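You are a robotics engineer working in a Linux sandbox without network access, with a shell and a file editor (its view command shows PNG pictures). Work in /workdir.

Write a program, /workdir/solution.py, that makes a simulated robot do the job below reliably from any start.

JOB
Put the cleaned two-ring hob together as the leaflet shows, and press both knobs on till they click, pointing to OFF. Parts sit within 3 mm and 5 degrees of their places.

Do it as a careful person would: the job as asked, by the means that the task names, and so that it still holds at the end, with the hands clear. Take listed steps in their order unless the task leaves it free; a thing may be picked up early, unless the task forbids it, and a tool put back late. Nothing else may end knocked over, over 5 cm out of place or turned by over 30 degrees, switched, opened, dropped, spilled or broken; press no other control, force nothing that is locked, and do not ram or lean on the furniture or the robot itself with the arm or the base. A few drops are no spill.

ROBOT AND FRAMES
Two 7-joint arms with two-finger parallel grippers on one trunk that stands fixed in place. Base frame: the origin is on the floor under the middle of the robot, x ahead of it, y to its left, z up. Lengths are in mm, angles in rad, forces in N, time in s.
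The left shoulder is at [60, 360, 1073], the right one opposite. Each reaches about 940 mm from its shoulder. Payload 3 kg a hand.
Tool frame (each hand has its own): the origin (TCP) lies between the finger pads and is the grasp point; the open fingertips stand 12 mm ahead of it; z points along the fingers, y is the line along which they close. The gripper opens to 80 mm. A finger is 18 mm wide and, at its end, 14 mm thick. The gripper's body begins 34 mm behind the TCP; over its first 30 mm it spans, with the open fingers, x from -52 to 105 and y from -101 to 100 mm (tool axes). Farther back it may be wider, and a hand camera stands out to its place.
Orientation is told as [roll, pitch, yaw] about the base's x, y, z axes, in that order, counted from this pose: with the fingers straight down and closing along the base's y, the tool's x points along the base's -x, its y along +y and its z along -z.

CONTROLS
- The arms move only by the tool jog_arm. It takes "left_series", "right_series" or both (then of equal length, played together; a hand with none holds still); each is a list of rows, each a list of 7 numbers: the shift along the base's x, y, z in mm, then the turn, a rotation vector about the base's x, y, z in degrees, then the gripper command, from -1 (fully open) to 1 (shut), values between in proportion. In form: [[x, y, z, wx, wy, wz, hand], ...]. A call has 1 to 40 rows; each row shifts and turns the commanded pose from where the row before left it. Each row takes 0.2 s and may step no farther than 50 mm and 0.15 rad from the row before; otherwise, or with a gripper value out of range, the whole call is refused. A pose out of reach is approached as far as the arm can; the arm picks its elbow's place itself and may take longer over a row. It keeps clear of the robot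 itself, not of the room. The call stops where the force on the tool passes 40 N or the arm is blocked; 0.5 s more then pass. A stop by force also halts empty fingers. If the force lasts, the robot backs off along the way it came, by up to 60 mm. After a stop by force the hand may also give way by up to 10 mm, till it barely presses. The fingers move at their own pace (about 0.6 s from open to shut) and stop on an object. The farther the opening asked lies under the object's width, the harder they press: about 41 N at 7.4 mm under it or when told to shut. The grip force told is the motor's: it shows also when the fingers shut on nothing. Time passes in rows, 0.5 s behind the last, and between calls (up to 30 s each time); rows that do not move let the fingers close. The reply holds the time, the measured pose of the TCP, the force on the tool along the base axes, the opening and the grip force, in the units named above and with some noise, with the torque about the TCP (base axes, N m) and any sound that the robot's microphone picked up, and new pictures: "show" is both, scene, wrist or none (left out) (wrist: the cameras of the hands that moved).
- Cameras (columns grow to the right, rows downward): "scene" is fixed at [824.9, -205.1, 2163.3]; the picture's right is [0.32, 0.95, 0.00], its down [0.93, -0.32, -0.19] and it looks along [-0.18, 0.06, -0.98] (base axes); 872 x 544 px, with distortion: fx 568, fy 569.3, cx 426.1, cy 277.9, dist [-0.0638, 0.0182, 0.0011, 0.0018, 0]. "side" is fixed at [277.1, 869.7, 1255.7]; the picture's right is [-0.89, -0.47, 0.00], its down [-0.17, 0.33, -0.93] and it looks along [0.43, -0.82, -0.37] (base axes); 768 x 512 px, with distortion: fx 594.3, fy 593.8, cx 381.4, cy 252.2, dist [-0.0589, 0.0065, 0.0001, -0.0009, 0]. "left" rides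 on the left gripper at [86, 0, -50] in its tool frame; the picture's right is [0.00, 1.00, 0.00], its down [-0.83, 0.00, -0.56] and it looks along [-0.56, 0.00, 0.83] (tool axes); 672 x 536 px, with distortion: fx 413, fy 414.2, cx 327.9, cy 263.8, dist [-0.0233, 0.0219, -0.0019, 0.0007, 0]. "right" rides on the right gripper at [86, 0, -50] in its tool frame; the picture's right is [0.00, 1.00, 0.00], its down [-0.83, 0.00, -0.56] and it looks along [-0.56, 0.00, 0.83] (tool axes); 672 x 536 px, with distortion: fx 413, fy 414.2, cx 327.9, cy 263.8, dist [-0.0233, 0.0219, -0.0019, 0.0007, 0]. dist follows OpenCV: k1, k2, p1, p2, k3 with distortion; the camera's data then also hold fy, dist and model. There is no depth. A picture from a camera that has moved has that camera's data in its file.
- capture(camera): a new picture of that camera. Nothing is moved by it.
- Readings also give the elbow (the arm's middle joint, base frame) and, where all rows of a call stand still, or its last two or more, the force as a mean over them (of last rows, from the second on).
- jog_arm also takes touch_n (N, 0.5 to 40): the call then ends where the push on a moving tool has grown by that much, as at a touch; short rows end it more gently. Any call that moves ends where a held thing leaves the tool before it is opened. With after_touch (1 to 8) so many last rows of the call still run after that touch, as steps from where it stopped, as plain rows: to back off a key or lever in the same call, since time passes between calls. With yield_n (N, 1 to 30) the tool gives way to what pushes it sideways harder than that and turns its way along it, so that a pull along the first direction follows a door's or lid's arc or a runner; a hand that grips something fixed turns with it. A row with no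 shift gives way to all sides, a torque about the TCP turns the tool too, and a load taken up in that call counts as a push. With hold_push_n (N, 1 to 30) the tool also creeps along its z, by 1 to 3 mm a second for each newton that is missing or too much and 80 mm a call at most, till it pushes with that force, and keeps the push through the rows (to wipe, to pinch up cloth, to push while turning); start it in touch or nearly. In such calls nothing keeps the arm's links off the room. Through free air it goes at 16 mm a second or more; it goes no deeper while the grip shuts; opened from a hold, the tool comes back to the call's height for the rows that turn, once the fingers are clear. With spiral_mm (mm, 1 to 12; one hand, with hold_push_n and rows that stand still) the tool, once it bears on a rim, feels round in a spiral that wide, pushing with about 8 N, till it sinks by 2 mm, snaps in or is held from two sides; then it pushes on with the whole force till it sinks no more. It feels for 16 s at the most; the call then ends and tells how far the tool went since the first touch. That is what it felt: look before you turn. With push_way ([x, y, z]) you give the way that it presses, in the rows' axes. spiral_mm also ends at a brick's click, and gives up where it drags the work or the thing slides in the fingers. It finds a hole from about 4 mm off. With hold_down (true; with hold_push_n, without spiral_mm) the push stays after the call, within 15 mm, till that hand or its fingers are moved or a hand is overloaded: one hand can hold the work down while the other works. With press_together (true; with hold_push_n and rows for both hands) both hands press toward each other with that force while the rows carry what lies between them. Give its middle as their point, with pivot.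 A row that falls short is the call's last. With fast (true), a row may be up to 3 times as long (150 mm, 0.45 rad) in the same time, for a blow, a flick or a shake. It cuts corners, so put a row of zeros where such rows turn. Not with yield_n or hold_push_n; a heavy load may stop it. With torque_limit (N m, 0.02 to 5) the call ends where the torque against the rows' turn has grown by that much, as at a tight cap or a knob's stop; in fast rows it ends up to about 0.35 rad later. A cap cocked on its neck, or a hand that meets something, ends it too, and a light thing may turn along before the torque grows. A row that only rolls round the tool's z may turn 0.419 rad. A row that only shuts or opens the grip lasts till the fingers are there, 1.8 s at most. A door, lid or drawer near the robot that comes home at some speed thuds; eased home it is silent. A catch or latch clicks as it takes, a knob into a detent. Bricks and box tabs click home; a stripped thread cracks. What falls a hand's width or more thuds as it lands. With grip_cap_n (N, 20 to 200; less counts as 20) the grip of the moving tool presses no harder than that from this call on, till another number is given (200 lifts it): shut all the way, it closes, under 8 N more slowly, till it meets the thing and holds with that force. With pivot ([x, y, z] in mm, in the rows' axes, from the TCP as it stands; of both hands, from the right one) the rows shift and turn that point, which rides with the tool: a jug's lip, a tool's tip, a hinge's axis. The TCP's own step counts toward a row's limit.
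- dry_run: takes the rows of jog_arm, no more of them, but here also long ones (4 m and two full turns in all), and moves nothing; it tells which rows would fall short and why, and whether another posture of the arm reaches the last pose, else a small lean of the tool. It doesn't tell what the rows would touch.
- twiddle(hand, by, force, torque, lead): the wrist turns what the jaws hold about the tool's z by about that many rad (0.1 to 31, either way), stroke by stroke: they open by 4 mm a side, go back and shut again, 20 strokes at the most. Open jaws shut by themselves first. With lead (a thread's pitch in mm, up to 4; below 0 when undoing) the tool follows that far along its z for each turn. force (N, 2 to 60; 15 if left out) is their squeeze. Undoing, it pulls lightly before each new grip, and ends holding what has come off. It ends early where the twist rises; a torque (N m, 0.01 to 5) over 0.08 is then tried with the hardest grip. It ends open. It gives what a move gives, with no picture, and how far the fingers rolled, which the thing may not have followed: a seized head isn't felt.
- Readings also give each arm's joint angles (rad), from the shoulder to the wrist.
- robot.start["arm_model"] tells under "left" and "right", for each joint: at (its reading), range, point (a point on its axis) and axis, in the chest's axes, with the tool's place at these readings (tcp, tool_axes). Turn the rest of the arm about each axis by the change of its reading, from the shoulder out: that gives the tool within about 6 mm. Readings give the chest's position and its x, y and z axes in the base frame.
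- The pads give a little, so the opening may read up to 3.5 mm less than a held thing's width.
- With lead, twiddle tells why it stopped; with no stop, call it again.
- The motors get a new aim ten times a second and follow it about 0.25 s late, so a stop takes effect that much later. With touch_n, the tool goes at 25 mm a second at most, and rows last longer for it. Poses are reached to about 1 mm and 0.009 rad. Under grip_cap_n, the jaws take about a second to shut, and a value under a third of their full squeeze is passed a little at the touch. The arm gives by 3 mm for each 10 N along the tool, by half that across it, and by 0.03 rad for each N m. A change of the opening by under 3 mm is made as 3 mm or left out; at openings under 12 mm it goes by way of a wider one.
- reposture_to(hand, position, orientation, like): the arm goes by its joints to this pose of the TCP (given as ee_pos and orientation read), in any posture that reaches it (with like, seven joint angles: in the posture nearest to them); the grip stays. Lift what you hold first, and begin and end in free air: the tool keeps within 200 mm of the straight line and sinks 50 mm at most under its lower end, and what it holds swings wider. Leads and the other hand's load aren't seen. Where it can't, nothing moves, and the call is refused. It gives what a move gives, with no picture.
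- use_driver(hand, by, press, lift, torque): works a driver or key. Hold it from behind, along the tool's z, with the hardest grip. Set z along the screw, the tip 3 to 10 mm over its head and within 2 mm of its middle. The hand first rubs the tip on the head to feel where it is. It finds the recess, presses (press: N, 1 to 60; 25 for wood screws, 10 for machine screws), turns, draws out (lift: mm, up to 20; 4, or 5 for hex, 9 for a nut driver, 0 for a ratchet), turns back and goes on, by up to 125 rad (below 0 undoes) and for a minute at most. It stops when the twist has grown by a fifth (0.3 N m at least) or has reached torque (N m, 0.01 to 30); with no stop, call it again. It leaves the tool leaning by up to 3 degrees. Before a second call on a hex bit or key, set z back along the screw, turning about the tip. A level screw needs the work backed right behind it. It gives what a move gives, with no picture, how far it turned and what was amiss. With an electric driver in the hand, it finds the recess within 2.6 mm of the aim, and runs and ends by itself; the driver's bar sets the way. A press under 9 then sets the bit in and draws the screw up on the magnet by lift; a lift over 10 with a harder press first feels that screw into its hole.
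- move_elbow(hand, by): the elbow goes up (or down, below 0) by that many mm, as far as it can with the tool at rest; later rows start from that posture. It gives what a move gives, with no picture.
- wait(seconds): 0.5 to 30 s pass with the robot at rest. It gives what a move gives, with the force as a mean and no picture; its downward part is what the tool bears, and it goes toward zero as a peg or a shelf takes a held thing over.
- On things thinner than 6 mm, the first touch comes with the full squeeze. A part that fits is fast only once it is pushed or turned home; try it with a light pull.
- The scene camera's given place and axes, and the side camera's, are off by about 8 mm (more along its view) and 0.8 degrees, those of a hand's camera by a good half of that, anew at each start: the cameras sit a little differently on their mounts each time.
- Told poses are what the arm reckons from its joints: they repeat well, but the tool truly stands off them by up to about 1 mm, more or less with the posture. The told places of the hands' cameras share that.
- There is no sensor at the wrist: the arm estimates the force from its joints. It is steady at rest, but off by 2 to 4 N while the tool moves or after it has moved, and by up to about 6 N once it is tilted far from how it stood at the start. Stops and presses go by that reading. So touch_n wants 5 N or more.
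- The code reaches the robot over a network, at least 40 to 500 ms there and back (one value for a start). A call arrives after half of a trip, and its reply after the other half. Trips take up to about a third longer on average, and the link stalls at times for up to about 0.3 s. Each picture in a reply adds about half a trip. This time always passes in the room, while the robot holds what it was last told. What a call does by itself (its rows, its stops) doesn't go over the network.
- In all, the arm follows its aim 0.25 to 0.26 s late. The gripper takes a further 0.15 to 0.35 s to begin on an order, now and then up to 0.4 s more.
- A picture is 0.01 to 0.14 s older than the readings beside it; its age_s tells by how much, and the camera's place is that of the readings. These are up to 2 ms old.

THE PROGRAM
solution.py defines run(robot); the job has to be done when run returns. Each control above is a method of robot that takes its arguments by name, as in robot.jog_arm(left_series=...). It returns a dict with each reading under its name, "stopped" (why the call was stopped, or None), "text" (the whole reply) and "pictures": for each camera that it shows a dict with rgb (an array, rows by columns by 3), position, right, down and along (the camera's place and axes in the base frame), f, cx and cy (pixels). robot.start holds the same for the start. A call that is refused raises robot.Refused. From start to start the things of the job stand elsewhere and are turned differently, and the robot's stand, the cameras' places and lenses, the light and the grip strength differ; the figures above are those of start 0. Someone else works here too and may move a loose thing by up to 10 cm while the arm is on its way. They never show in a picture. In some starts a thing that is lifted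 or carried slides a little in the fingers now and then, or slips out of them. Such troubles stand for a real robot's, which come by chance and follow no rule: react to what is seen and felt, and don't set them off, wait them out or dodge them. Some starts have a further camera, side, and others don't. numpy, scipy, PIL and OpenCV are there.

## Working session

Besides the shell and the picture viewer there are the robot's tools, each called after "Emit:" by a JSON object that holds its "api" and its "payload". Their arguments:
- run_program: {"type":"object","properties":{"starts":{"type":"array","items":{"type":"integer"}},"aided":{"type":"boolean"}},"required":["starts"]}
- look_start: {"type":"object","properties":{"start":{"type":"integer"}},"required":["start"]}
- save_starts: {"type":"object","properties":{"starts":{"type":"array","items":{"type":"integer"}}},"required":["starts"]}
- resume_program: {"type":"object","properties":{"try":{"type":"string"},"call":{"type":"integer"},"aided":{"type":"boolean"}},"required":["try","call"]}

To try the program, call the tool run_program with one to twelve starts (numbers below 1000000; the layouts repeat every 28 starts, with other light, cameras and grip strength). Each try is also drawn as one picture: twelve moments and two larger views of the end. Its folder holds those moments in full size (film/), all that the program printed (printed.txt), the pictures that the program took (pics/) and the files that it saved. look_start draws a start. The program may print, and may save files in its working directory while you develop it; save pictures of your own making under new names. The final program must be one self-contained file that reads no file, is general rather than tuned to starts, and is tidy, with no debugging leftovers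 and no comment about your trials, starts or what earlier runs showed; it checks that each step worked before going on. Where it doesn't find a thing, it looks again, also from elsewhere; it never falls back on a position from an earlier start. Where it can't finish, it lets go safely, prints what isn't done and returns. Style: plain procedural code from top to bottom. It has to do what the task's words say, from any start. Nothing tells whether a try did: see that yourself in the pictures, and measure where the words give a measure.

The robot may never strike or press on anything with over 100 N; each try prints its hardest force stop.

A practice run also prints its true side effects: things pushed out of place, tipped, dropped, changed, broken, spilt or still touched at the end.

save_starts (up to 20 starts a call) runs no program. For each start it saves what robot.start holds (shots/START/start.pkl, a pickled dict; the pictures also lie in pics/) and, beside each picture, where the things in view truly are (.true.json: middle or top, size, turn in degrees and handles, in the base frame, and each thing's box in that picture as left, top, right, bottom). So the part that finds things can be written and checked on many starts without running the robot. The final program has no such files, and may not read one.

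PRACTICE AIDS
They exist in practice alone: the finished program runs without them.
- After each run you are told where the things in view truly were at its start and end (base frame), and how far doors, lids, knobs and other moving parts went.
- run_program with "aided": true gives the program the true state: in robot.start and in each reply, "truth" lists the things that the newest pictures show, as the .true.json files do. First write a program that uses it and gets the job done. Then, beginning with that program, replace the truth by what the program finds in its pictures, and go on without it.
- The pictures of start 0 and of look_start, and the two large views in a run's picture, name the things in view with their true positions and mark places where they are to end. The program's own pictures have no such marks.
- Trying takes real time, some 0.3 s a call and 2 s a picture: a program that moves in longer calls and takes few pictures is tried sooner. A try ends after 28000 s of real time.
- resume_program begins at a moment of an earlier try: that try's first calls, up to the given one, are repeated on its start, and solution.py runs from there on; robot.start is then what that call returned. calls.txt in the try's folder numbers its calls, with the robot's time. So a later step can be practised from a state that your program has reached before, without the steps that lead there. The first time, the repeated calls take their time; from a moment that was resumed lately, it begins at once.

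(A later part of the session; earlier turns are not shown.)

```bash
cd /workdir && ls -la . src dev runs && wc -l src/*.py && cat src/a_shapes.py
```

```text
.:
total 40
drwxr-xr-x  8 agent agent 4096 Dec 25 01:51 .
drwxr-xr-x 22 root  root  4096 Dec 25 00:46 ..
drwxr-xr-x  2 agent agent 4096 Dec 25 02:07 dev
drwxr-xr-x  2 agent agent 4096 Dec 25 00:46 pics
drwxr-xr-x 23 agent agent 4096 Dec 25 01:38 runs
drwxr-xr-x 30 agent agent 4096 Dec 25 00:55 shots
-rw-r--r--  1 agent agent 6467 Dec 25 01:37 solution.py
drwxr-xr-x  2 agent agent 4096 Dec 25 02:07 src
drwxr-xr-x  3 agent agent 4096 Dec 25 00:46 start0

dev:
total 104
drwxr-xr-x 2 agent agent 4096 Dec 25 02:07 .
drwxr-xr-x 8 agent agent 4096 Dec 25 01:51 ..
-rw-r--r-- 1 agent agent 2459 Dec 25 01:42 base.py
-rw-r--r-- 1 agent agent  455 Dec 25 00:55 e1.py
-rw-r--r-- 1 agent agent 1766 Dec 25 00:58 e2.py
-rw-r--r-- 1 agent agent  942 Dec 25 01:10 e3.py
-rw-r--r-- 1 agent agent 1733 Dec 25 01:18 e4.py
-rw-r--r-- 1 agent agent 1246 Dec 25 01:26 e5.py
-rw-r--r-- 1 agent agent 2233 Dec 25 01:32 e6.py
-rw-r--r-- 1 agent agent 3961 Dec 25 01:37 e7.py
-rw-r--r-- 1 agent agent 1627 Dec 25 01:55 fit_geo_hob.py
-rw-r--r-- 1 agent agent 2069 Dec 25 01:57 fit_geo_parts.py
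-rw-r--r-- 1 agent agent 3363 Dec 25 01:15 fit_hob.py
-rw-r--r-- 1 agent agent 1794 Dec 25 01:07 g0.py
-rw-r--r-- 1 agent agent 5600 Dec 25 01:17 g1.py
-rw-r--r-- 1 agent agent 3192 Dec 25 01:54 geo.py
-rw-r--r-- 1 agent agent 3613 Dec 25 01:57 gv.pkl
-rw-r--r-- 1 agent agent 2400 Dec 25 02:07 h.py
-rwxr-xr-x 1 agent agent   65 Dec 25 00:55 mk.sh
-rw-r--r-- 1 agent agent  594 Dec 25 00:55 mont.py
-rw-r--r-- 1 agent agent  789 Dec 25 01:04 mv.py
-rw-r--r-- 1 agent agent 1501 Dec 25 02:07 t_plan.py
-rw-r--r-- 1 agent agent 1371 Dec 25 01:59 t_rep.py
-rw-r--r-- 1 agent agent  722 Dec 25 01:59 t_search.py
-rw-r--r-- 1 agent agent  701 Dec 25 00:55 truth.py

runs:
total 92
drwxr-xr-x 23 agent agent 4096 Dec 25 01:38 .
drwxr-xr-x  8 agent agent 4096 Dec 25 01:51 ..
drwxr-xr-x  4 agent agent 4096 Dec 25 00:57 003_start0
drwxr-xr-x  4 agent agent 4096 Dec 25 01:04 004_start0
drwxr-xr-x  4 agent agent 4096 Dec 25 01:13 005_start0
drwxr-xr-x  4 agent agent 4096 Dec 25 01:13 005_start1
drwxr-xr-x  4 agent agent 4096 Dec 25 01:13 005_start10
drwxr-xr-x  4 agent agent 4096 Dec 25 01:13 005_start2
drwxr-xr-x  4 agent agent 4096 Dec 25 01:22 006_start2
drwxr-xr-x  4 agent agent 4096 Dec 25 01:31 007_start10
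drwxr-xr-x  4 agent agent 4096 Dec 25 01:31 007_start13
drwxr-xr-x  4 agent agent 4096 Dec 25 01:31 007_start14
drwxr-xr-x  4 agent agent 4096 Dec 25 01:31 007_start17
drwxr-xr-x  4 agent agent 4096 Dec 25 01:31 007_start19
drwxr-xr-x  4 agent agent 4096 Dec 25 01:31 007_start21
drwxr-xr-x  4 agent agent 4096 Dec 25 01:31 007_start22
drwxr-xr-x  4 agent agent 4096 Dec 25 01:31 007_start25
drwxr-xr-x  4 agent agent 4096 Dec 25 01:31 007_start3
drwxr-xr-x  4 agent agent 4096 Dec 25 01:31 007_start5
drwxr-xr-x  4 agent agent 4096 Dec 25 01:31 007_start7
drwxr-xr-x  4 agent agent 4096 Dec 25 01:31 007_start8
drwxr-xr-x  4 agent agent 4096 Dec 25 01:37 008_start2
drwxr-xr-x  4 agent agent 4096 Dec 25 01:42 009_start2

src:
total 76
drwxr-xr-x 2 agent agent  4096 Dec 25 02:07 .
drwxr-xr-x 8 agent agent  4096 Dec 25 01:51 ..
-rw-r--r-- 1 agent agent  9432 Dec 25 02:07 a_shapes.py
-rw-r--r-- 1 agent agent 10674 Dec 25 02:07 b_vision.py
-rw-r--r-- 1 agent agent  4541 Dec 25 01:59 c_find.py
-rw-r--r-- 1 agent agent 12716 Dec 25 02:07 d_plan.py
-rw-r--r-- 1 agent agent 19119 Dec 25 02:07 e_act.py
  215 src/a_shapes.py
  197 src/b_vision.py
   90 src/c_find.py
  242 src/d_plan.py
  418 src/e_act.py
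 1162 total
"""Put the two-ring hob together as its leaflet shows.

Each hand finds the hob and calibrates its camera on it and on its own fingers.
The parts are found by matching their edges. Each is looked at before it is
gripped, measured in the hand, lowered until it bears, and checked in its place.
Lengths are in mm and angles in degrees; poses are 4 x 4 matrices. A hand's frame
lies at its TCP, with the fingers along -z, closing along y, and the camera toward -x.
"""
from types import SimpleNamespace

import cv2
import numpy as np
from numpy.linalg import inv, norm
from scipy.ndimage import maximum_filter1d
from scipy.optimize import linear_sum_assignment
from scipy.spatial.transform import Rotation

X, Y, Z = np.eye(3)
RANDOM = np.random.default_rng(0)


# ---------------------------------------------------------------- poses

def frame(shift=(0, 0, 0), turn=(0, 0, 0)):
    """The pose, or array of poses, with this shift and rotation vector."""
    shift, turn = np.broadcast_arrays(np.asarray(shift, float), np.asarray(turn, float))
    pose = np.zeros(shift.shape[:-1] + (4, 4))
    rotation = Rotation.from_rotvec(np.radians(turn).reshape(-1, 3))
    pose[..., :3, :3] = rotation.as_matrix().reshape(shift.shape + (3,))
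    pose[..., :3, 3] = shift
    pose[..., 3, 3] = 1
    return pose


def turned(axis, angles):
    return frame(turn=np.multiply.outer(angles, axis))


def place_points(pose, points):
    return points @ np.swapaxes(pose[..., :3, :3], -1, -2) + pose[..., None, :3, 3]


def turn_of(pose):
    return np.degrees(Rotation.from_matrix(pose[:3, :3]).as_rotvec())


def tilt_of(pose):
    return np.degrees(np.arccos(np.clip(pose[..., 2, 2], -1, 1)))


def yaw_of(pose):
    return np.degrees(np.arctan2(pose[..., 1, 0] - pose[..., 0, 1], pose[..., 0, 0] + pose[..., 1, 1]))


def wrap(angle, period=360):
    return (angle + period / 2) % period - period / 2


def grid(*axes):
    return np.stack(np.meshgrid(*axes, indexing="ij"), -1).reshape(-1, len(axes))


# ---------------------------------------------------------------- shapes
# A shape stands on z = 0 and is drawn as it is to sit on the hob, x pointing to the back.

def circle(radius, height, count):
    angle = (np.arange(count) + 0.5) * 2 * np.pi / count
    cos, sin = np.cos(angle), np.sin(angle)
    return np.c_[radius * cos, radius * sin, np.full(count, height), -sin, cos, 0 * angle]


def line(start, end, count):
    start, way = np.array(start, float), np.subtract(end, start)
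    along = (np.arange(count)[:, None] + 0.5) / count
    return np.c_[start + along * way, np.tile(way / norm(way), (count, 1))]


def loop(corners, spacing):
    sides = zip(corners, list(corners[1:]) + [corners[0]])
    return np.vstack([line(a, b, int(np.ceil(norm(np.subtract(b, a)) / spacing))) for a, b in sides])


def move_edges(pose, edges):
    return np.c_[place_points(pose, edges[:, :3]), edges[:, 3:] @ pose[:3, :3].T]


def make_shape(profile, rims, blocks=(), lines=(), paint=(), marks=(), period=0):
    """A turned body (profile: r, z) with blocks (low corner, high corner, angle about z).

    Rims and lines are the edges that a camera sees. Paint lists spots of a known colour all
    round it, marks those that turn with it. It looks the same after a turn by period (0: any).
    """
    section = np.zeros((400, 400), np.uint8)
    cv2.fillPoly(section, [np.round(np.array(profile) * 4).astype(np.int32)], 1)
    section = cv2.erode(section, np.ones((3, 3), np.uint8)) > 0
    section[-1] = section[:, -1] = section[0] = False
    outline = loop([(r, 0, z) for r, z in profile], 1.5)
    cloud = [circle(r, z, int(4 * r) + 4)[:, :3] for r, z in outline[:, [0, 2]]]
    for low, high, angle in blocks:
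        axes = [np.linspace(a, b, int((b - a) / 2) + 2) for a, b in zip(low, high)]
        cloud.append(place_points(turned(Z, angle), grid(*axes)))
    cloud = np.vstack(cloud)
    rims = [circle(r, z, int(np.clip(1.6 * r, 20, 64))) for r, z in rims]
    return {"section": section, "blocks": blocks, "cloud": cloud, "period": period,
            "edges": np.vstack(rims + list(lines)), "rims": np.vstack(rims), 
            "round paint": dict(paint), "paint": {**dict(paint), **dict(marks)},
            "radius": max(r for r, _ in profile), "height": cloud[:, 2].max()}


def spots(radius, height, count=12):
    return circle(radius, height, count)[:, :3]


def pan_shape(r):
    hole = 0.49 * r + 0.8
    rims = [(r - 7.2, 0.8), (r + 0.6, 17.4), (r - 2.2, 17.8), (r - 10.2, 2.6), (hole, 1.6)]
    return make_shape([(hole, 0), (r - 7.8, 0)] + rims, rims, paint={"grey": spots(r - 20, 2.4)})


def head_shape(r):
    stem, dot = r / 3, r / 3 - 1.9
    profile = [(0, 0), (stem, 0), (stem, 12), (r - 4, 12), (r, 17.5), (r, 26), (r - 4.2, 26),
               (r - 4.9, 18.2), (0, 18.2)]
    blocks, lines = [], []
    for a, b in ((3.55, 6.45), (-6.45, -3.55)):
        blocks.append(((-r - 10, a, 13), (-r + 2, b, 21), 0))
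        for y in (a, b):
            lines += [line((-r - 10, y, 21), (-r - 1, y, 21), 6), line((-r - 10, y, 13), (-r - 10, y, 21), 4),
                      line((-r - 10, y, 13), (-r - 1, y, 13), 3)]
        lines.append(line((-r - 10, a, 13), (-r - 10, b, 13), 2))
    return make_shape(profile, [(r - 0.1, 25.9), (r - 4.2, 25.9), (r - 4.9, 18.2), (dot, 18.3), (r - 0.3, 17.5)],
                      blocks, lines, {"black": spots(dot / 2, 18.2, 4), "grey": spots(r - 2.4, 26)}, period=360)


def ring_shape(r):
    rims = [(r - 0.5, 8), (r, 18.8), (r - 10, 18.8), (r - 10.8, 0.4)]
    return make_shape([(r - 10.8, 0), (r - 5.6, 0), (r - 5.6, 8)] + rims, rims, paint={"brass": spots(r - 5, 19, 17)})


def cap_shape(r):
    profile = [(0, 0), (r - 12, 0), (r - 12, 6), (r, 6), (r, 12.2), (0, 14)]
    top = np.vstack([spots(0.25 * r, 13.5, 6), spots(0.7 * r, 13)])
    return make_shape(profile, [(r, 12.2), (r - 0.15, 6.3)], paint={"black": top, "plain": top})


def support_shape(r, lugs):
    tip = 0.66 * r - 19.5
    blocks, lines = [], []
    for angle in (45, 135, 225, 315):
        turn = turned(Z, angle)
        blocks += [((r - 5, -2.5, 18), (r + 1, 2.5, 54), angle), ((tip, -2.5, 54), (r + 1, 2.5, 66), angle)]
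        if lugs:
            blocks.append(((65.5, -2.5, 66), (r + 1, 2.5, 76), angle))
        for y in (-2.5, 2.5):
            lines += [move_edges(turn, edge) for edge in (
                line((tip, y, 66), (64 if lugs else r, y, 66), 6), line((tip, y, 54), (r - 6, y, 54), 6),
                line((r + 1, y, 22), (r + 1, y, 64), 4), line((r - 5, y, 22), (r - 5, y, 52), 3))]
    profile = [(r - 2.9, 0.4), (r, 0.4), (r + 0.1, 19.7), (r - 2.9, 19.9)]
    return make_shape(profile, profile, blocks, lines, {"black": spots(r - 1.5, 20, 14)}, period=90)


def wok_shape():
    profile = [(60.3, 0), (63.2, 0), (63.3, 23.5), (60.3, 24)]
    return make_shape(profile, profile)


def knob_shape():
    lines = [loop([(1.7, -1.7, 28.7), (14.4, -1.7, 28.7), (14.4, 1.7, 28.7), (1.7, 1.7, 28.7)], 1.3),
             loop([(-15.5, -5.5, 28.2), (15.5, -5.5, 28.2), (15.5, 5.5, 28.2), (-15.5, 5.5, 28.2)], 4)]
    marks = {"black": np.vstack([line((-13, y, 28.7), (-3, y, 28.7), 3)[:, :3] for y in (-2, 2)]),
             "grey": line((4, 0, 28.7), (12, 0, 28.7), 4)[:, :3]}
    return make_shape([(0, 0), (18.4, 0), (16.6, 13), (0, 13)], [(18.2, 0.2), (16.5, 13.1)],
                      [((-16, -6, 12), (16, 6, 28.7), 0)], lines, {"black": spots(14, 13)}, marks, 360)


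def base_shape(r):
    bore = r / 3 - 1
    rims = [(r, 2.7), (r - 2.25, 6), (bore + 3.1, 17.4), (bore, 17.4)]
    profile = [(0, 0), (r, 0)] + rims[:2] + [(bore + 3.1, 6)] + rims[2:] + [(bore, 6), (0, 6)]
    igniter = ((2.7 - r, -2.3, 5), (7.3 - r, 2.3, 32), 0)
    return make_shape(profile, rims, [igniter])


def spindle_shape():
    return make_shape([(0, 0), (10.8, 0), (10.8, 2), (3.3, 2), (3.3, 14), (0, 14)], [(10.8, 2)])


def finger_shape(gap):
    """The edges and colours of both fingers, in the hand's frame."""
    edges, black, grey = [], [], []
    for side in (1, -1):
        def at(x, out, z):
            return x, side * (gap / 2 + out), z
        edges += [line(at(-6.7, 1.5, -11.4), at(-6.7, 8, -11.4), 6), line(at(-8.9, 9.35, -9), at(-8.9, 9.35, 5), 8),
                  line(at(9, 1, 5.2), at(9, 7, 5.2), 6), line(at(-8.5, 7.95, 5.8), at(8.5, 7.95, 5.8), 8)]
        black += [at(-8.9, 7, z) for z in (-6, -2, 2)]
        grey += [at(-8.9, 11, z) for z in (-6, -2, 2)]
    return {"edges": np.vstack(edges), "paint": {"black": np.array(black), "grey": np.array(grey)}}


SHAPES = {
    "large drip pan": pan_shape(81), "small drip pan": pan_shape(69),
    "large burner head": head_shape(30), "small burner head": head_shape(24),
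    "large flame ring": ring_shape(29.6), "small flame ring": ring_shape(23.6),
    "large burner cap": cap_shape(29.8), "small burner cap": cap_shape(23.8),
    "large pan support": support_shape(87, True), "small pan support": support_shape(75, False),
    "wok ring": wok_shape(), "left knob": knob_shape(), "right knob": knob_shape(),
}

# The hob's frame lies on its top, in line with the burners and midway between its sides.
LARGE, SMALL = np.array([0, 130, 0]), np.array([0, -135, 0])
SPINDLES = {"left": np.array([-127.9, 39.1, 0]), "right": np.array([-127.9, -39.1, 0])}
FIXTURES = [(base_shape(40), frame(LARGE)), (base_shape(34), frame(SMALL))] + [
    (spindle_shape(), frame(spot)) for spot in SPINDLES.values()]
COUNTER = -78
```

```bash
cd /workdir && cat src/b_vision.py src/c_find.py
```

```text
# ---------------------------------------------------------------- seeing

DIRECTIONS = 12
RAY_STEPS = np.r_[np.arange(1, 10, 0.8), np.arange(10, 110, 2)][:, None]


def make_view(picture, tool, mount, gap):
    """A picture without distortion, with its edges and colours worked out."""
    lens = np.array([[picture["f"], 0, picture["cx"]], [0, picture["fy"], picture["cy"]], [0, 0, 1]])
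    height, width = picture["rgb"].shape[:2]
    maps = cv2.initUndistortRectifyMap(lens, np.array(picture["dist"], float), None, lens,
                                       (width, height), cv2.CV_32FC1)
    rgb = cv2.remap(picture["rgb"].astype(np.float32), *maps, cv2.INTER_CUBIC, borderMode=cv2.BORDER_REPLICATE)
    rgb = np.sqrt(np.maximum(cv2.GaussianBlur(rgb, (0, 0), 0.8), 0) / 255 + 0.004)
    light = rgb.mean(2)
    rgb *= 0.75 / rgb[light >= np.percentile(light, 90)].mean(0)
    red, green, blue = cv2.split(cv2.GaussianBlur(rgb, (0, 0), 1.1))
    light, redness, yellowness = rgb.mean(2), red - green, green - blue
    layers = np.dstack([light, 2 * redness, yellowness])

    dx, dy = cv2.Sobel(layers, -1, 1, 0) / 8, cv2.Sobel(layers, -1, 0, 1) / 8
    even, odd = (dx * dx - dy * dy).sum(2), 2 * (dx * dy).sum(2)
    strength, angle = np.sqrt(np.hypot(even, odd)), np.arctan2(odd, even) / 2
    grain = max(np.median(strength), 0.0012)
    slopes = [(np.minimum(strength / grain, 300) * 100 * f(angle)).astype(np.int16) for f in (np.cos, np.sin)]
    edges = cv2.Canny(*slopes, 220, 400, L2gradient=True) > 0
    distance = np.stack([
        cv2.distanceTransform((~edges | (abs(wrap(np.degrees(angle) - 90 - way, 180)) > 19)).astype(np.uint8),
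                              cv2.DIST_L2, 3) for way in np.arange(DIRECTIONS) * 180 / DIRECTIONS])

    def above(value, level, softness):
        return np.clip(0.5 + (value - level) / softness, 0, 1)
    brass = above(yellowness / light, 0.2, 0.15)
    neutral = (1 - brass) * (1 - above(redness / light, 0.09, 0.08))
    paint = {"brass": brass, "black": neutral * (1 - above(light, 0.5, 0.2)),
             "grey": neutral * above(light, 0.42, 0.15),
             "plain": 1 - above(cv2.blur(strength, (5, 5)), 0.008 + grain, 0.012)}
    view = {"focal": np.diag(lens)[:2], "centre": lens[:2, 2], "layers": layers, "grain": grain,
            "distance": distance, "paint": paint, "tool": tool, "gap": gap, "eye": inv(tool @ mount)}
    view["clear"] = np.pad(np.ones((height - 8, width - 8), np.uint8), 4)
    return view


def hide_fingers(view):
    """Leave out the parts of a view that the fingers cover."""
    for side in (1, -1):
        for section in ([(0, -12.3), (12, -12.3), (0, 6), (16, 6)], [(7, 5), (16, 5), (16, 30), (28, 30)]):
            corners = [(x, side * (view["gap"] / 2 + out), z) for x in (-9.5, 9.5) for out, z in section]
            pixels = project(view, place_points(view["eye"] @ view["tool"], np.array(corners)))
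            cv2.fillConvexPoly(view["clear"], cv2.convexHull(np.round(pixels).astype(np.int32)), 0)
    return view


def project(view, points):
    return points[..., :2] / np.maximum(points[..., 2:], 1) * view["focal"] + view["centre"]


def pixel_index(view, points):
    height, width = view["clear"].shape
    pixels = np.rint(project(view, points))
    return pixels[..., 1].clip(0, height - 1).astype(int), pixels[..., 0].clip(0, width - 1).astype(int)


def unhidden(shape, seen_as, points):
    """Which of a shape's points its own body leaves in sight; seen_as is its pose in the camera."""
    if "section" not in shape:
        return np.ones(len(points), bool)
    rays = inv(seen_as)[:3, 3] - points
    trail = points[:, None] + RAY_STEPS * (rays / norm(rays, axis=1, keepdims=True))[:, None]
    cell = np.rint(4 * np.stack([trail[..., 2], np.hypot(trail[..., 0], trail[..., 1])])).clip(0, 399)
    inside = shape["section"][tuple(cell.astype(int))]
    for low, high, angle in shape["blocks"]:
        local = trail @ turned(Z, angle)[:3, :3]
        inside |= ((local > np.add(low, 0.3)) & (local < np.subtract(high, 0.3))).all(-1)
    return ~inside.any(1)


def edges_in_sight(shape, seen_as, which="edges"):
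    return shape[which][unhidden(shape, seen_as, shape[which][:, :3])]


def edge_score(view, edges, seen_as, slack):
    """How well the edges, at each of these poses in the camera, lie on the picture's edges (0 to 1)."""
    points = place_points(seen_as, edges[:, :3])
    ways = edges[:, 3:] @ np.swapaxes(seen_as[..., :3, :3], -1, -2)
    flat = ways[..., :2] * points[..., 2:] - points[..., :2] * ways[..., 2:]
    direction = np.rint(np.arctan2(flat[..., 1], flat[..., 0]) * DIRECTIONS / np.pi).astype(int) % DIRECTIONS
    row, column = pixel_index(view, points)
    match = 1 / (1 + (view["distance"][direction, row, column] / slack) ** 2)
    clear = view["clear"][row, column]
    count = clear.sum(-1)
    return (match * clear).sum(-1) / (count + 0.25 * (len(edges) - count) + 1e-9)


def paint_score(view, shape, seen_as, round_only=False):
    """How well the shape's colours agree with the picture at each of these poses (0 to 1)."""
    score = np.ones(seen_as.shape[:-2])
    for colour, points in shape["round paint" if round_only else "paint"].items():
        index = pixel_index(view, place_points(seen_as, points))
        clear = view["clear"][index]
        score *= 0.4 + 0.6 * ((view["paint"][colour][index] * clear).sum(-1) + 0.5) / (clear.sum(-1) + 0.5)
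    return score


def quality(view, shape, pose):
    seen_as = view["eye"] @ pose
    return float(edge_score(view, edges_in_sight(shape, seen_as), seen_as, 1.8) * paint_score(view, shape, seen_as))


def nearest_edges(view, pixels, normals, reach):
    """The distance along each normal to the most likely edge, and that edge's weight."""
    offsets = np.arange(-reach - 1, reach + 1.1, 0.5)
    strip = 0
    for aside in (-1.5, 0, 1.5):
        where = (pixels + aside * normals[:, ::-1] * (1, -1))[:, None] + normals[:, None] * offsets[:, None]
        strip = strip + cv2.remap(view["layers"], where.astype(np.float32), None, cv2.INTER_CUBIC,
                                  borderMode=cv2.BORDER_REPLICATE) / 3
    slope = norm(strip[:, 2:] - strip[:, :-2], axis=2)
    before, here, after, offsets = slope[:, :-2], slope[:, 1:-1], slope[:, 2:], offsets[2:-2]
    merit = np.sqrt(here) * np.exp(-1.4 * (offsets / reach) ** 2) * (here >= np.maximum(before, after))
    best = np.arange(len(pixels)), merit.argmax(1)
    fine = 0.25 * (before - after)[best] / ((before - 2 * here + after)[best] - 1e-9)
    weight = np.clip((here[best] - 1.5 * view["grain"]) / 0.02, 0, 1) * (merit[best] > 0)
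    return offsets[best[1]] + fine.clip(-0.25, 0.25), weight


def refine(sightings, poses_for, unknowns, reaches):
    """Fit unknowns, each expected within -1 to 1, so that the shapes' edges fall on those seen.

    sightings lists (view, shape); poses_for(unknowns) gives each one's pose in its camera.
    """
    for reach in reaches:
        found = []
        for (view, shape), seen_as in zip(sightings, poses_for(unknowns)):
            edges = edges_in_sight(shape, seen_as)
            edges = edges[view["clear"][pixel_index(view, place_points(seen_as, edges[:, :3]))] > 0]
            pixels = project(view, place_points(seen_as, edges[:, :3]))
            ways = project(view, place_points(seen_as, edges[:, :3] + 0.1 * edges[:, 3:])) - pixels
            normals = ways[:, ::-1] * (1, -1) / (norm(ways, axis=1, keepdims=True) + 1e-9)
            offset, weight = nearest_edges(view, pixels, normals, reach) if len(edges) else np.zeros((2, 0))
            found.append((view, edges[:, :3], pixels + normals * offset[:, None], normals, weight))

        def misses(values):
            return np.concatenate([((project(view, place_points(seen_as, points)) - target) * normals).sum(1)
                                   for (view, points, target, normals, _), seen_as in zip(found, poses_for(values))])
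        weight = np.concatenate([item[4] for item in found])
        miss = misses(unknowns)
        slopes = np.stack([(misses(unknowns + step) - miss) / 0.01 for step in 0.01 * np.eye(len(unknowns))], 1)
        change = np.zeros(len(unknowns))
        for _ in range(4):
            trust = slopes.T * weight / (1 + ((miss + slopes @ change) / max(0.6, reach / 4)) ** 2)
            change = -np.linalg.solve(trust @ slopes + np.eye(len(unknowns)), trust @ miss + unknowns)
        unknowns = unknowns + change
    return unknowns


def fit(view, shape, guess, spread, pivot=None, tries=500):
    """The quality and pose of the best match near a guess.

    spread tells how far the guess may be off: shifts and turns in the frame pivot.
    """
    pivot = frame(guess[:3, 3]) if pivot is None else pivot
    spread, rest = np.array(spread, float), inv(pivot) @ guess

    def pose_for(values):
        return pivot @ frame(values[..., :3] * spread[:3], values[..., 3:] * spread[3:]) @ rest
    blur = spread[:3].max() * view["focal"][0] / norm((view["eye"] @ guess)[:3, 3])
    best = np.zeros((1, 6))
    for scale in (1, 0.55, 0.3, 0.16, 0.08):
        edges = edges_in_sight(shape, view["eye"] @ pose_for(best[0]))
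        values = np.vstack([best, best[RANDOM.integers(len(best), size=tries)]
                            + scale * RANDOM.normal(size=(tries, 6))])
        seen_as = view["eye"] @ pose_for(values)
        score = edge_score(view, edges, seen_as, max(1.5, 0.3 * scale * blur)) * paint_score(view, shape, seen_as)
        best = values[np.argsort(0.004 * (values ** 2).sum(1) - score)[:int(4 + 24 * scale)]]
    values = refine([(view, shape)], lambda v: [view["eye"] @ pose_for(v)], best[0], (3.5, 2.5, 2))
    return quality(view, shape, pose_for(values)), pose_for(values)


def scan(view, shape, guesses, count):
    """The best few matches of a shape's round edges; each guess stands for a square of 48 mm."""
    steps = np.arange(-22.5, 24, 3)
    shifts = frame(grid(steps, steps, [0]))
    pixels = project(view, (view["eye"] @ guesses)[:, :3, 3])
    matches, best = [], []
    for guess in guesses[(abs(pixels - view["centre"]) < view["centre"] + 30).all(1)]:
        rims = edges_in_sight(shape, view["eye"] @ guess, "rims")
        seen_as = view["eye"] @ shifts @ guess
        score = edge_score(view, rims[::1 + len(rims) // 70], seen_as, 3)
        score *= paint_score(view, shape, seen_as, round_only=True)
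        matches.append((score.max(), shifts[score.argmax()] @ guess))
    for score, pose in sorted(matches, key=lambda match: -match[0]):
        if len(best) < count and all(norm((pose - other)[:3, 3]) > 12 for _, other in best):
            best.append((score, pose))
    return best


def find_mount(view, mount):
    """The hand camera's pose in the tool's frame, corrected by where it sees the fingers."""
    fingers, tool = finger_shape(view["gap"]), view["tool"]
    guesses = [tool @ frame(shift) for shift in grid(*[(-5, 5)] * 3)]
    _, seen = max((fit(view, fingers, guess, (3, 3, 3, 0.01, 0.01, 0.01), tool, 300) for guess in guesses),
                  key=lambda match: match[0])
    return inv(seen) @ tool @ mount


def hob_quality(view, hob):
    return np.mean([quality(view, shape, hob @ pose) for shape, pose in FIXTURES])


def find_hob(view):
    """The quality and pose of the hob, from its two burner bases."""
    guesses = frame(grid(np.arange(480, 950, 48), np.arange(-600, 600, 48), [900]))
    large, small = ([fit(view, shape, pose, (4, 4, 20, 0.01, 0.01, 0.01), tries=200)[1][:3, 3]
                     for _, pose in scan(view, shape, guesses, 4)] for shape, _ in FIXTURES[:2])
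    eye, span, best = inv(view["eye"])[:3, 3], norm(LARGE - SMALL), (0, None)
    for a in large:
        for b in small:
            a, b = ((spot - eye) / (eye - spot)[2] for spot in (a, b))
            depth = span / max(norm(a - b), 1e-6)
            if abs(eye[2] - depth - 900) > 60:
                continue
            hob = frame(eye + a * depth, Z * np.degrees(np.arctan2(b[0] - a[0], a[1] - b[1]))) @ frame(-LARGE)

            def hob_for(values, hob=hob):
                return hob @ frame(5 * values[:3], 2 * values[3] * Z)
            values = refine([(view, shape) for shape, _ in FIXTURES],
                            lambda v: [view["eye"] @ hob_for(v) @ pose for _, pose in FIXTURES], np.zeros(4), (8, 5, 3))
            best = max(best, (hob_quality(view, hob_for(values)), hob_for(values)), key=lambda match: match[0])
    return best


def calibrate(views, finger_views, mount, hob):
    """The camera's mount and the hob's pose that explain close views of the hob and the fingers."""
    def unpack(values):
        return mount @ frame(3 * values[:3], 0.5 * values[3:6]), hob @ frame(5 * values[6:9], values[9] * Z)

    def poses_for(values):
        camera, place = unpack(values)
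        return ([inv(view["tool"] @ camera) @ place @ pose for view in views for _, pose in FIXTURES]
                + [inv(camera)] * len(finger_views))
    sightings = ([(view, shape) for view in views for shape, _ in FIXTURES]
                 + [(view, finger_shape(view["gap"])) for view in finger_views])
    return unpack(refine(sightings, poses_for, np.zeros(10), (8, 8, 6, 4, 3, 2, 2)))


def floor_at(hob, spots):
    """The height of the hob's top or of the counter under these spots."""
    x, y, _ = place_points(inv(hob), spots).T
    return hob[2, 3] + np.where((abs(x + 28) < 135) & (abs(y) < 260), 0, COUNTER + 1.5)


def laid_down(shape, poses, hob):
    """The poses, raised or lowered until the shape rests on what is under it."""
    poses = poses.copy()
    poses[:, 2, 3] = floor_at(hob, poses[:, :3, 3]) - (poses[:, 2, :3] @ shape["cloud"][::7].T).min(1)
    return poses


def fit_turned(view, shape, guess, spread):
    """Like fit, for a shape of which it is not known how it is turned about its axis."""
    guesses = [guess]
    if shape["period"]:
        steps = (-2, 0, 2)
        shifts = frame(grid(steps, steps, [0]))
        ranked = []
        for turn in turned(Z, np.linspace(0, shape["period"], 24, endpoint=False)):
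            seen_as = view["eye"] @ shifts @ guess @ turn
            edges = edges_in_sight(shape, view["eye"] @ guess @ turn)
            ranked.append(((edge_score(view, edges, seen_as, 3) * paint_score(view, shape, seen_as)).max(), guess @ turn))
        guesses = [pose for _, pose in sorted(ranked, key=lambda match: -match[0])[:2]]
    return max((fit(view, shape, pose, spread, tries=200) for pose in guesses), key=lambda match: match[0])


def search(view, shape, hob, tilts=(0,)):
    """Matches for a shape that lies anywhere on the counter or the hob, tipped by one of these angles."""
    squares = hob @ frame(grid(np.arange(-185, 230, 48), np.arange(-1000, 800, 48), [0]))
    matches = []
    for tilt in tilts:
        for way in np.arange(0, 360, 45) if tilt % 180 else [0]:
            guesses = laid_down(shape, squares @ turned(Z, way) @ turned(X, tilt), hob)
            matches += scan(view, shape, guesses, 4)
    matches = sorted(matches, key=lambda match: -match[0])[:3 + len(tilts)]
    lean = 250 / (shape["radius"] + 30)
    return [fit_turned(view, shape, pose, (2.5, 2.5, 1.5, lean, lean, 5)) for _, pose in matches]
```

```bash
cd /workdir && cat src/d_plan.py
```

```text
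# ---------------------------------------------------------------- planning

SIDE = {"left": 1, "right": -1}
MAP_CORNER, MAP_CELLS, CELL = np.array([300, -1300]), (400, 1200), 2
PITCHES = (0, 8, -8, 15, -15, 21, -21, 27, -27, 33, -33)


def make_grips(poses, width, rolls, final=True, cost=0):
    """Ways to hold a part: the hand's poses in the part's frame, with the pads flat on it.

    At the pick the hand may come rolled by one of rolls; closing then turns the part to
    the pads. With a grip that is not final, the part is only moved to a better spot.
    """
    poses = poses.reshape(-1, 4, 4)
    return {"poses": poses, "width": width, "opening": min(80, width + 22), "rolls": rolls, "final": final,
            "cost": cost + 0.08 * abs(np.degrees(np.arcsin(poses[:, 2, 0])))}


def grips_across(width, tips, yaws, pitches=PITCHES, **options):
    """Grips over a part's axis, with the fingertips ending at the height tips."""
    pitches = np.array(pitches)
    leaning = frame(np.outer(tips + 12 / np.cos(np.radians(pitches)), Z), np.outer(pitches, Y))
    return make_grips(turned(Z, np.array(yaws))[:, None] @ leaning, width, {0: 0, 7: 3, -7: 3, 14: 7, -14: 7}, **options)


def grips_on_wall(width, radius, height, slope, rolls):
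    """Grips on a wall that leans outward by slope, for the camera on either side."""
    return [make_grips(turned(Z, np.arange(0, 360, 15))[:, None] @ frame((0, side * radius, height), -side * slope * X)
                       @ turned(Y, np.array(PITCHES[:7])), width, {side * roll: cost for roll, cost in rolls.items()})
            for side in (1, -1)]


def grips_on_arms(radius):
    return [make_grips(turned(Z, np.arange(45, 360, 90))[:, None] @ frame((-radius, 0, 63), yaw * Z)
                       @ turned(Y, np.array(PITCHES[:5])), 5, {0: 0, 7: 4, -7: 4}, cost=yaw / 60) for yaw in (0, 180)]


def make_steps():
    """The leaflet's steps in order: each part's seat on the hob, its way in, and its grips."""
    all_round, fork_in_view = np.arange(0, 360, 15), np.arange(-40, 41, 10)
    steps = {}

    def add(name, seat, way_in, grips):
        steps[name] = {"seat": frame(seat), "way in": way_in, "grips": grips}
    burners = (("large", LARGE, 30, 81), ("small", SMALL, 24, 69))
    for size, axis, _, pan in burners:
        add(f"{size} drip pan", axis, 33, grips_on_wall(2, pan + 0.2, 18.5, 25, {0: 0, 6: 0.5, 12: 1, 18: 3, 25: 6}))
    for size, axis, r, _ in burners:
        add(f"{size} burner head", axis + 6 * Z, 14, [grips_across(2 * r, 13, fork_in_view),
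                                                      grips_across(2 * r, 13, fork_in_view + 180, final=False, cost=1)])
    for size, axis, r, _ in burners:
        add(f"{size} flame ring", axis + 24 * Z, 9, [grips_across(2 * r - 1, 8.7, all_round)])
    for size, axis, r, _ in burners:
        add(f"{size} burner cap", axis + 37 * Z, 7, [grips_across(2 * r, 6.2, all_round)])
    for size, axis, r, _ in burners:
        add(f"{size} pan support", axis, 20, grips_on_arms(r + 17))
    add("wok ring", LARGE + 66 * Z, 11, grips_on_wall(3, 61.7, 19, 0, {0: 0, 7: 3, -7: 3, 14: 7, -14: 7}))
    for side, spindle in SPINDLES.items():
        add(f"{side} knob", spindle + 2 * Z, 13, [
            grips_across(12, 14, [0], [0]), grips_across(12, 16, [0, 180], final=False),
            grips_across(35, 6.5, all_round, final=False, cost=2)])
    return steps


STEPS = make_steps()


def height_maps(job, without=None):
    """The height of all that stands around, widened by a little and by more."""
    hob = job.hobs["right"]
    cells = grid(*(MAP_CORNER[i] + CELL * np.arange(MAP_CELLS[i]) for i in (0, 1)), [0])
    x, y, _ = place_points(inv(hob), cells).T
    heights = np.where((abs(x + 28) < 137) & (abs(y) < 262), 0, COUNTER + 1.5)
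    heights[(x > 40) & (abs(y + 270) < 15)] = -20
    leaflet = (x > 112) & (abs(y) < 220)
    heights[leaflet] = 50 + 3.5 * (x[leaflet] - 112)
    heights[x > 226] = 1000
    heights = (heights + hob[2, 3]).reshape(MAP_CELLS).astype(np.float32)
    things = [(shape, hob @ pose) for shape, pose in FIXTURES]
    for shape, pose in things + [(SHAPES[name], pose) for name, pose in job.poses.items() if name != without]:
        points = place_points(pose, shape["cloud"])
        np.maximum.at(heights, map_index(points), points[:, 2])
    return [cv2.dilate(heights, cv2.getStructuringElement(cv2.MORPH_ELLIPSE, (size, size))) for size in (3, 9, 17)]


def map_index(points):
    return tuple(np.rint((points[..., i] - MAP_CORNER[i]) / CELL).clip(0, MAP_CELLS[i] - 1).astype(int) for i in (0, 1))


def clearance(poses, points, heights):
    points = place_points(poses, points)
    return (points[..., 2] - heights[map_index(points)]).min(-1)


def finger_points(gap):
    section = ((0, -12), (5, -12), (10, -12), (14, -5), (0, -3), (16, 5), (21, 18), (27, 30))
    return np.array([(x, side * (gap / 2 + out), z) for side in (1, -1) for x in (-8, -3, 3, 8) for out, z in section])


BODY = np.vstack([grid(np.linspace(-30, 30, 5), np.linspace(-99, 99, 13), [34]),
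                  grid(np.linspace(-103, 50, 11), np.linspace(-42, 42, 6), [40]),
                  spots(60, 110, 8), spots(70, 240, 8)])


def bearing(hand, poses):
    """The direction from the shoulder to each pose."""
    return np.degrees(np.arctan2(poses[..., 1, 3] - 360 * SIDE[hand], poses[..., 0, 3] - 60))


def wrist_turn(hand, poses):
    """How far the last joint is from the middle of its range."""
    return wrap(yaw_of(poses) - bearing(hand, poses) + 45 * SIDE[hand])


def stretch(hand, poses):
    """The distance from the shoulder to the wrist; the arm is straight at 719."""
    up = poses[..., :3, 2]
    to_flange = poses[..., :3, 3] + 207 * up - (60, 360 * SIDE[hand], 1073)
    along = (to_flange * up).sum(-1)
    return np.hypot(along, norm(to_flange - along[..., None] * up, axis=-1) - 88)


def pose_cost(hand, poses, gap, maps):
    """How awkward each pose is for the hand; infinite where it is out of reach or in the way of something."""
    reach, twist = stretch(hand, poses), abs(wrist_turn(hand, poses))
    cost = np.full(reach.shape, np.inf)
    open_to = (reach < 715) & (twist < 150) & (tilt_of(poses) < 42)
    poses, reach, twist = poses[open_to], reach[open_to], twist[open_to]
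    fingers = [clearance(poses, finger_points(gap), heights) for heights in maps[:2]]
    body = [clearance(poses, BODY, heights) for heights in maps[1:]]
    cost[open_to] = (np.where((fingers[0] > -1) & (body[0] > 3), 0, np.inf)
                     + 0.2 * (3 - fingers[1]).clip(0, 15) + 0.2 * (12 - body[1]).clip(0, 20)
                     + 0.15 * (reach - 695).clip(0) + 0.1 * (twist - 120).clip(0) + 0.06 * tilt_of(poses)
                     + 0.004 * abs(wrap(yaw_of(poses))))
    return cost


def seats(job, hand, name):
    """The poses in which a part is in its place, as this hand knows the hob."""
    return job.hobs[hand] @ STEPS[name]["seat"] @ turned(Z, np.arange(0, 360, SHAPES[name]["period"] or 15))


def seating_cost(job, hand, name, grips, holds, maps):
    """The cost of each hold (the hand's pose in the part's frame) at each of the part's seats."""
    cost = pose_cost(hand, seats(job, hand, name) @ holds[:, None], release_gap(grips), maps)
    return cost if grips["final"] else cost + np.inf


def release_gap(grips):
    return grips["width"] + 13


def resting_spots(job, name, maps):
    """Free spots to set a part down on, each with the cost of seating it from there."""
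    shape, hob = SHAPES[name], job.hobs["right"]
    room = shape["radius"] + 14
    spots_ = laid_down(shape, hob @ frame(grid(np.arange(-135, 140, 27), np.arange(-600, 500, 30), [0])), hob)
    around = place_points(spots_, np.vstack([spots(room * part, 0, 24) for part in (0.25, 0.5, 0.75, 1)]))
    heights = maps[1][map_index(around)]
    spots_ = spots_[(abs(heights - spots_[:, 2:3, 3]).max(1) < 1.5) & (place_points(inv(hob), around)[..., 0].min(1) > -185)]
    spots_ = spots_[np.argsort(norm(spots_[:, :3, 3] - (hob @ frame((-100, 0, 60)))[:3, 3], axis=1))[:60]]
    spots_ = (spots_[:, None] @ turned(Z, np.arange(0, 360, 30))).reshape(-1, 4, 4)
    onward = np.full(len(spots_), np.inf)
    for hand in SIDE:
        for grips in STEPS[name]["grips"]:
            level = grips["poses"][grips["cost"] == grips["cost"].min()][::2]
            seating = seating_cost(job, hand, name, grips, level, maps).min(1)
            picking = pose_cost(hand, spots_[:, None] @ level, grips["opening"], maps)
            onward = np.minimum(onward, (picking + seating).min(1))
    return spots_, np.minimum(onward, 50) + 0.01 * abs(yaw_of(spots_)) + 0.01 * (hob[2, 3] - spots_[:, 2, 3])


def plan_pick(job, name):
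    """The best way to take a part from where it lies: the hand, its pose, the grips and the hold."""
    with_part, without_part = height_maps(job), height_maps(job, name)
    options = []
    for hand in SIDE:
        for grips in STEPS[name]["grips"]:
            rolls = frame(-4 * Z) @ turned(X, np.array(list(grips["rolls"]))) @ frame(4 * Z)
            picks = job.poses[name] @ grips["poses"][:, None] @ rolls
            cost = pose_cost(hand, picks, grips["opening"], with_part) + list(grips["rolls"].values())
            cost += 0.5 * (norm(picks[..., :3, :3] - job.aims[hand][:3, :3], axis=(-1, -2)) > 0.1)
            for failed in job.failed_picks:
                cost += 8 * (norm((picks - failed)[..., :3, :] * (40, 40, 40, 1), axis=(-1, -2)) < 25)
            for index in np.flatnonzero(np.isfinite(cost.min(1))):
                options.append((cost[index].min() + grips["cost"][index], hand, picks[index, cost[index].argmin()],
                                grips, grips["poses"][index]))
    best, resting = (np.inf, None), None
    for cost, hand, pick, grips, hold in sorted(options, key=lambda option: option[0]):
        if cost > best[0]:
            break
        onward = seating_cost(job, hand, name, grips, hold[None], without_part).min()
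        if onward > 12 and cost + 12 < best[0]:
            resting = resting or resting_spots(job, name, without_part)
            onward = min(onward, 12 + (pose_cost(hand, resting[0] @ hold, release_gap(grips), without_part)
                                       + resting[1]).min(initial=np.inf))
        if cost + onward < best[0]:
            best = cost + onward, (hand, pick, grips, hold)
    return best[1]


def plan_put(job, to_seat):
    """Where the held part is to go: its pose there, and whether that is its seat."""
    hand, name, grips, hold = job.held
    maps = height_maps(job, name)
    goals, cost = seats(job, hand, name), seating_cost(job, hand, name, grips, hold[None], maps)[0]
    to_seat = to_seat and np.isfinite(cost.min())
    if not to_seat:
        goals, onward = resting_spots(job, name, maps)
        cost = pose_cost(hand, goals @ hold, release_gap(grips), maps) + onward
    cost = cost + 0.5 * (norm((goals @ hold)[:, :3, :3] - job.aims[hand][:3, :3], axis=(-1, -2)) > 0.15)
    return (goals[cost.argmin()] if np.isfinite(cost.min(initial=np.inf)) else None), to_seat


def between(hand, start, end, step, bend=0):
    """Poses from start to end in small steps, with the wrist turning within its range."""
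    ends = np.array([start, end])
    yaws = wrist_turn(hand, ends) + bearing(hand, ends) - 45 * SIDE[hand]
    leans = [turn_of(pose @ turned(Z, -yaw)) for pose, yaw in zip(ends, yaws)]
    count = max((norm((end - start)[:3, 3]) + 3 * bend) / step,
                np.hypot(yaws[1] - yaws[0], norm(leans[1] - leans[0])) / 7)
    part = np.linspace(0, 1, int(count) + 2)[:, None]
    places = start[:3, 3] + part * (end - start)[:3, 3] - bend * np.sin(np.pi * part) * X
    return frame(places, leans[0] + part * (leans[1] - leans[0])) @ turned(Z, yaws[0] + part[:, 0] * (yaws[1] - yaws[0]))


def plan_route(job, hand, target, gap):
    """Poses that lead to target: up, across and down, with hand and load clear of everything."""
    points, name = np.vstack([finger_points(gap), BODY]), None
    if job.held and job.held[0] == hand:
        _, name, _, hold = job.held
        points = np.vstack([points, place_points(inv(hold), SHAPES[name]["cloud"][::23])])
    heights = np.maximum(height_maps(job, name)[1], job.hobs["right"][2, 3])
    start, routes = job.aims[hand], []
    for bend in (0, 30, 60, 100, 150):
        route = between(hand, start, target, 12, bend)
        needed = route[:, 2, 3] + (14 - clearance(route, points, heights)).clip(0)
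        route[:, 2, 3] = maximum_filter1d(needed, 7, mode="nearest")
        routes.append((route[:, 2, 3].max() + 0.2 * bend + 5 * (stretch(hand, route).max() - 712).clip(0), route))
    return min(routes, key=lambda option: option[0])[1]
```

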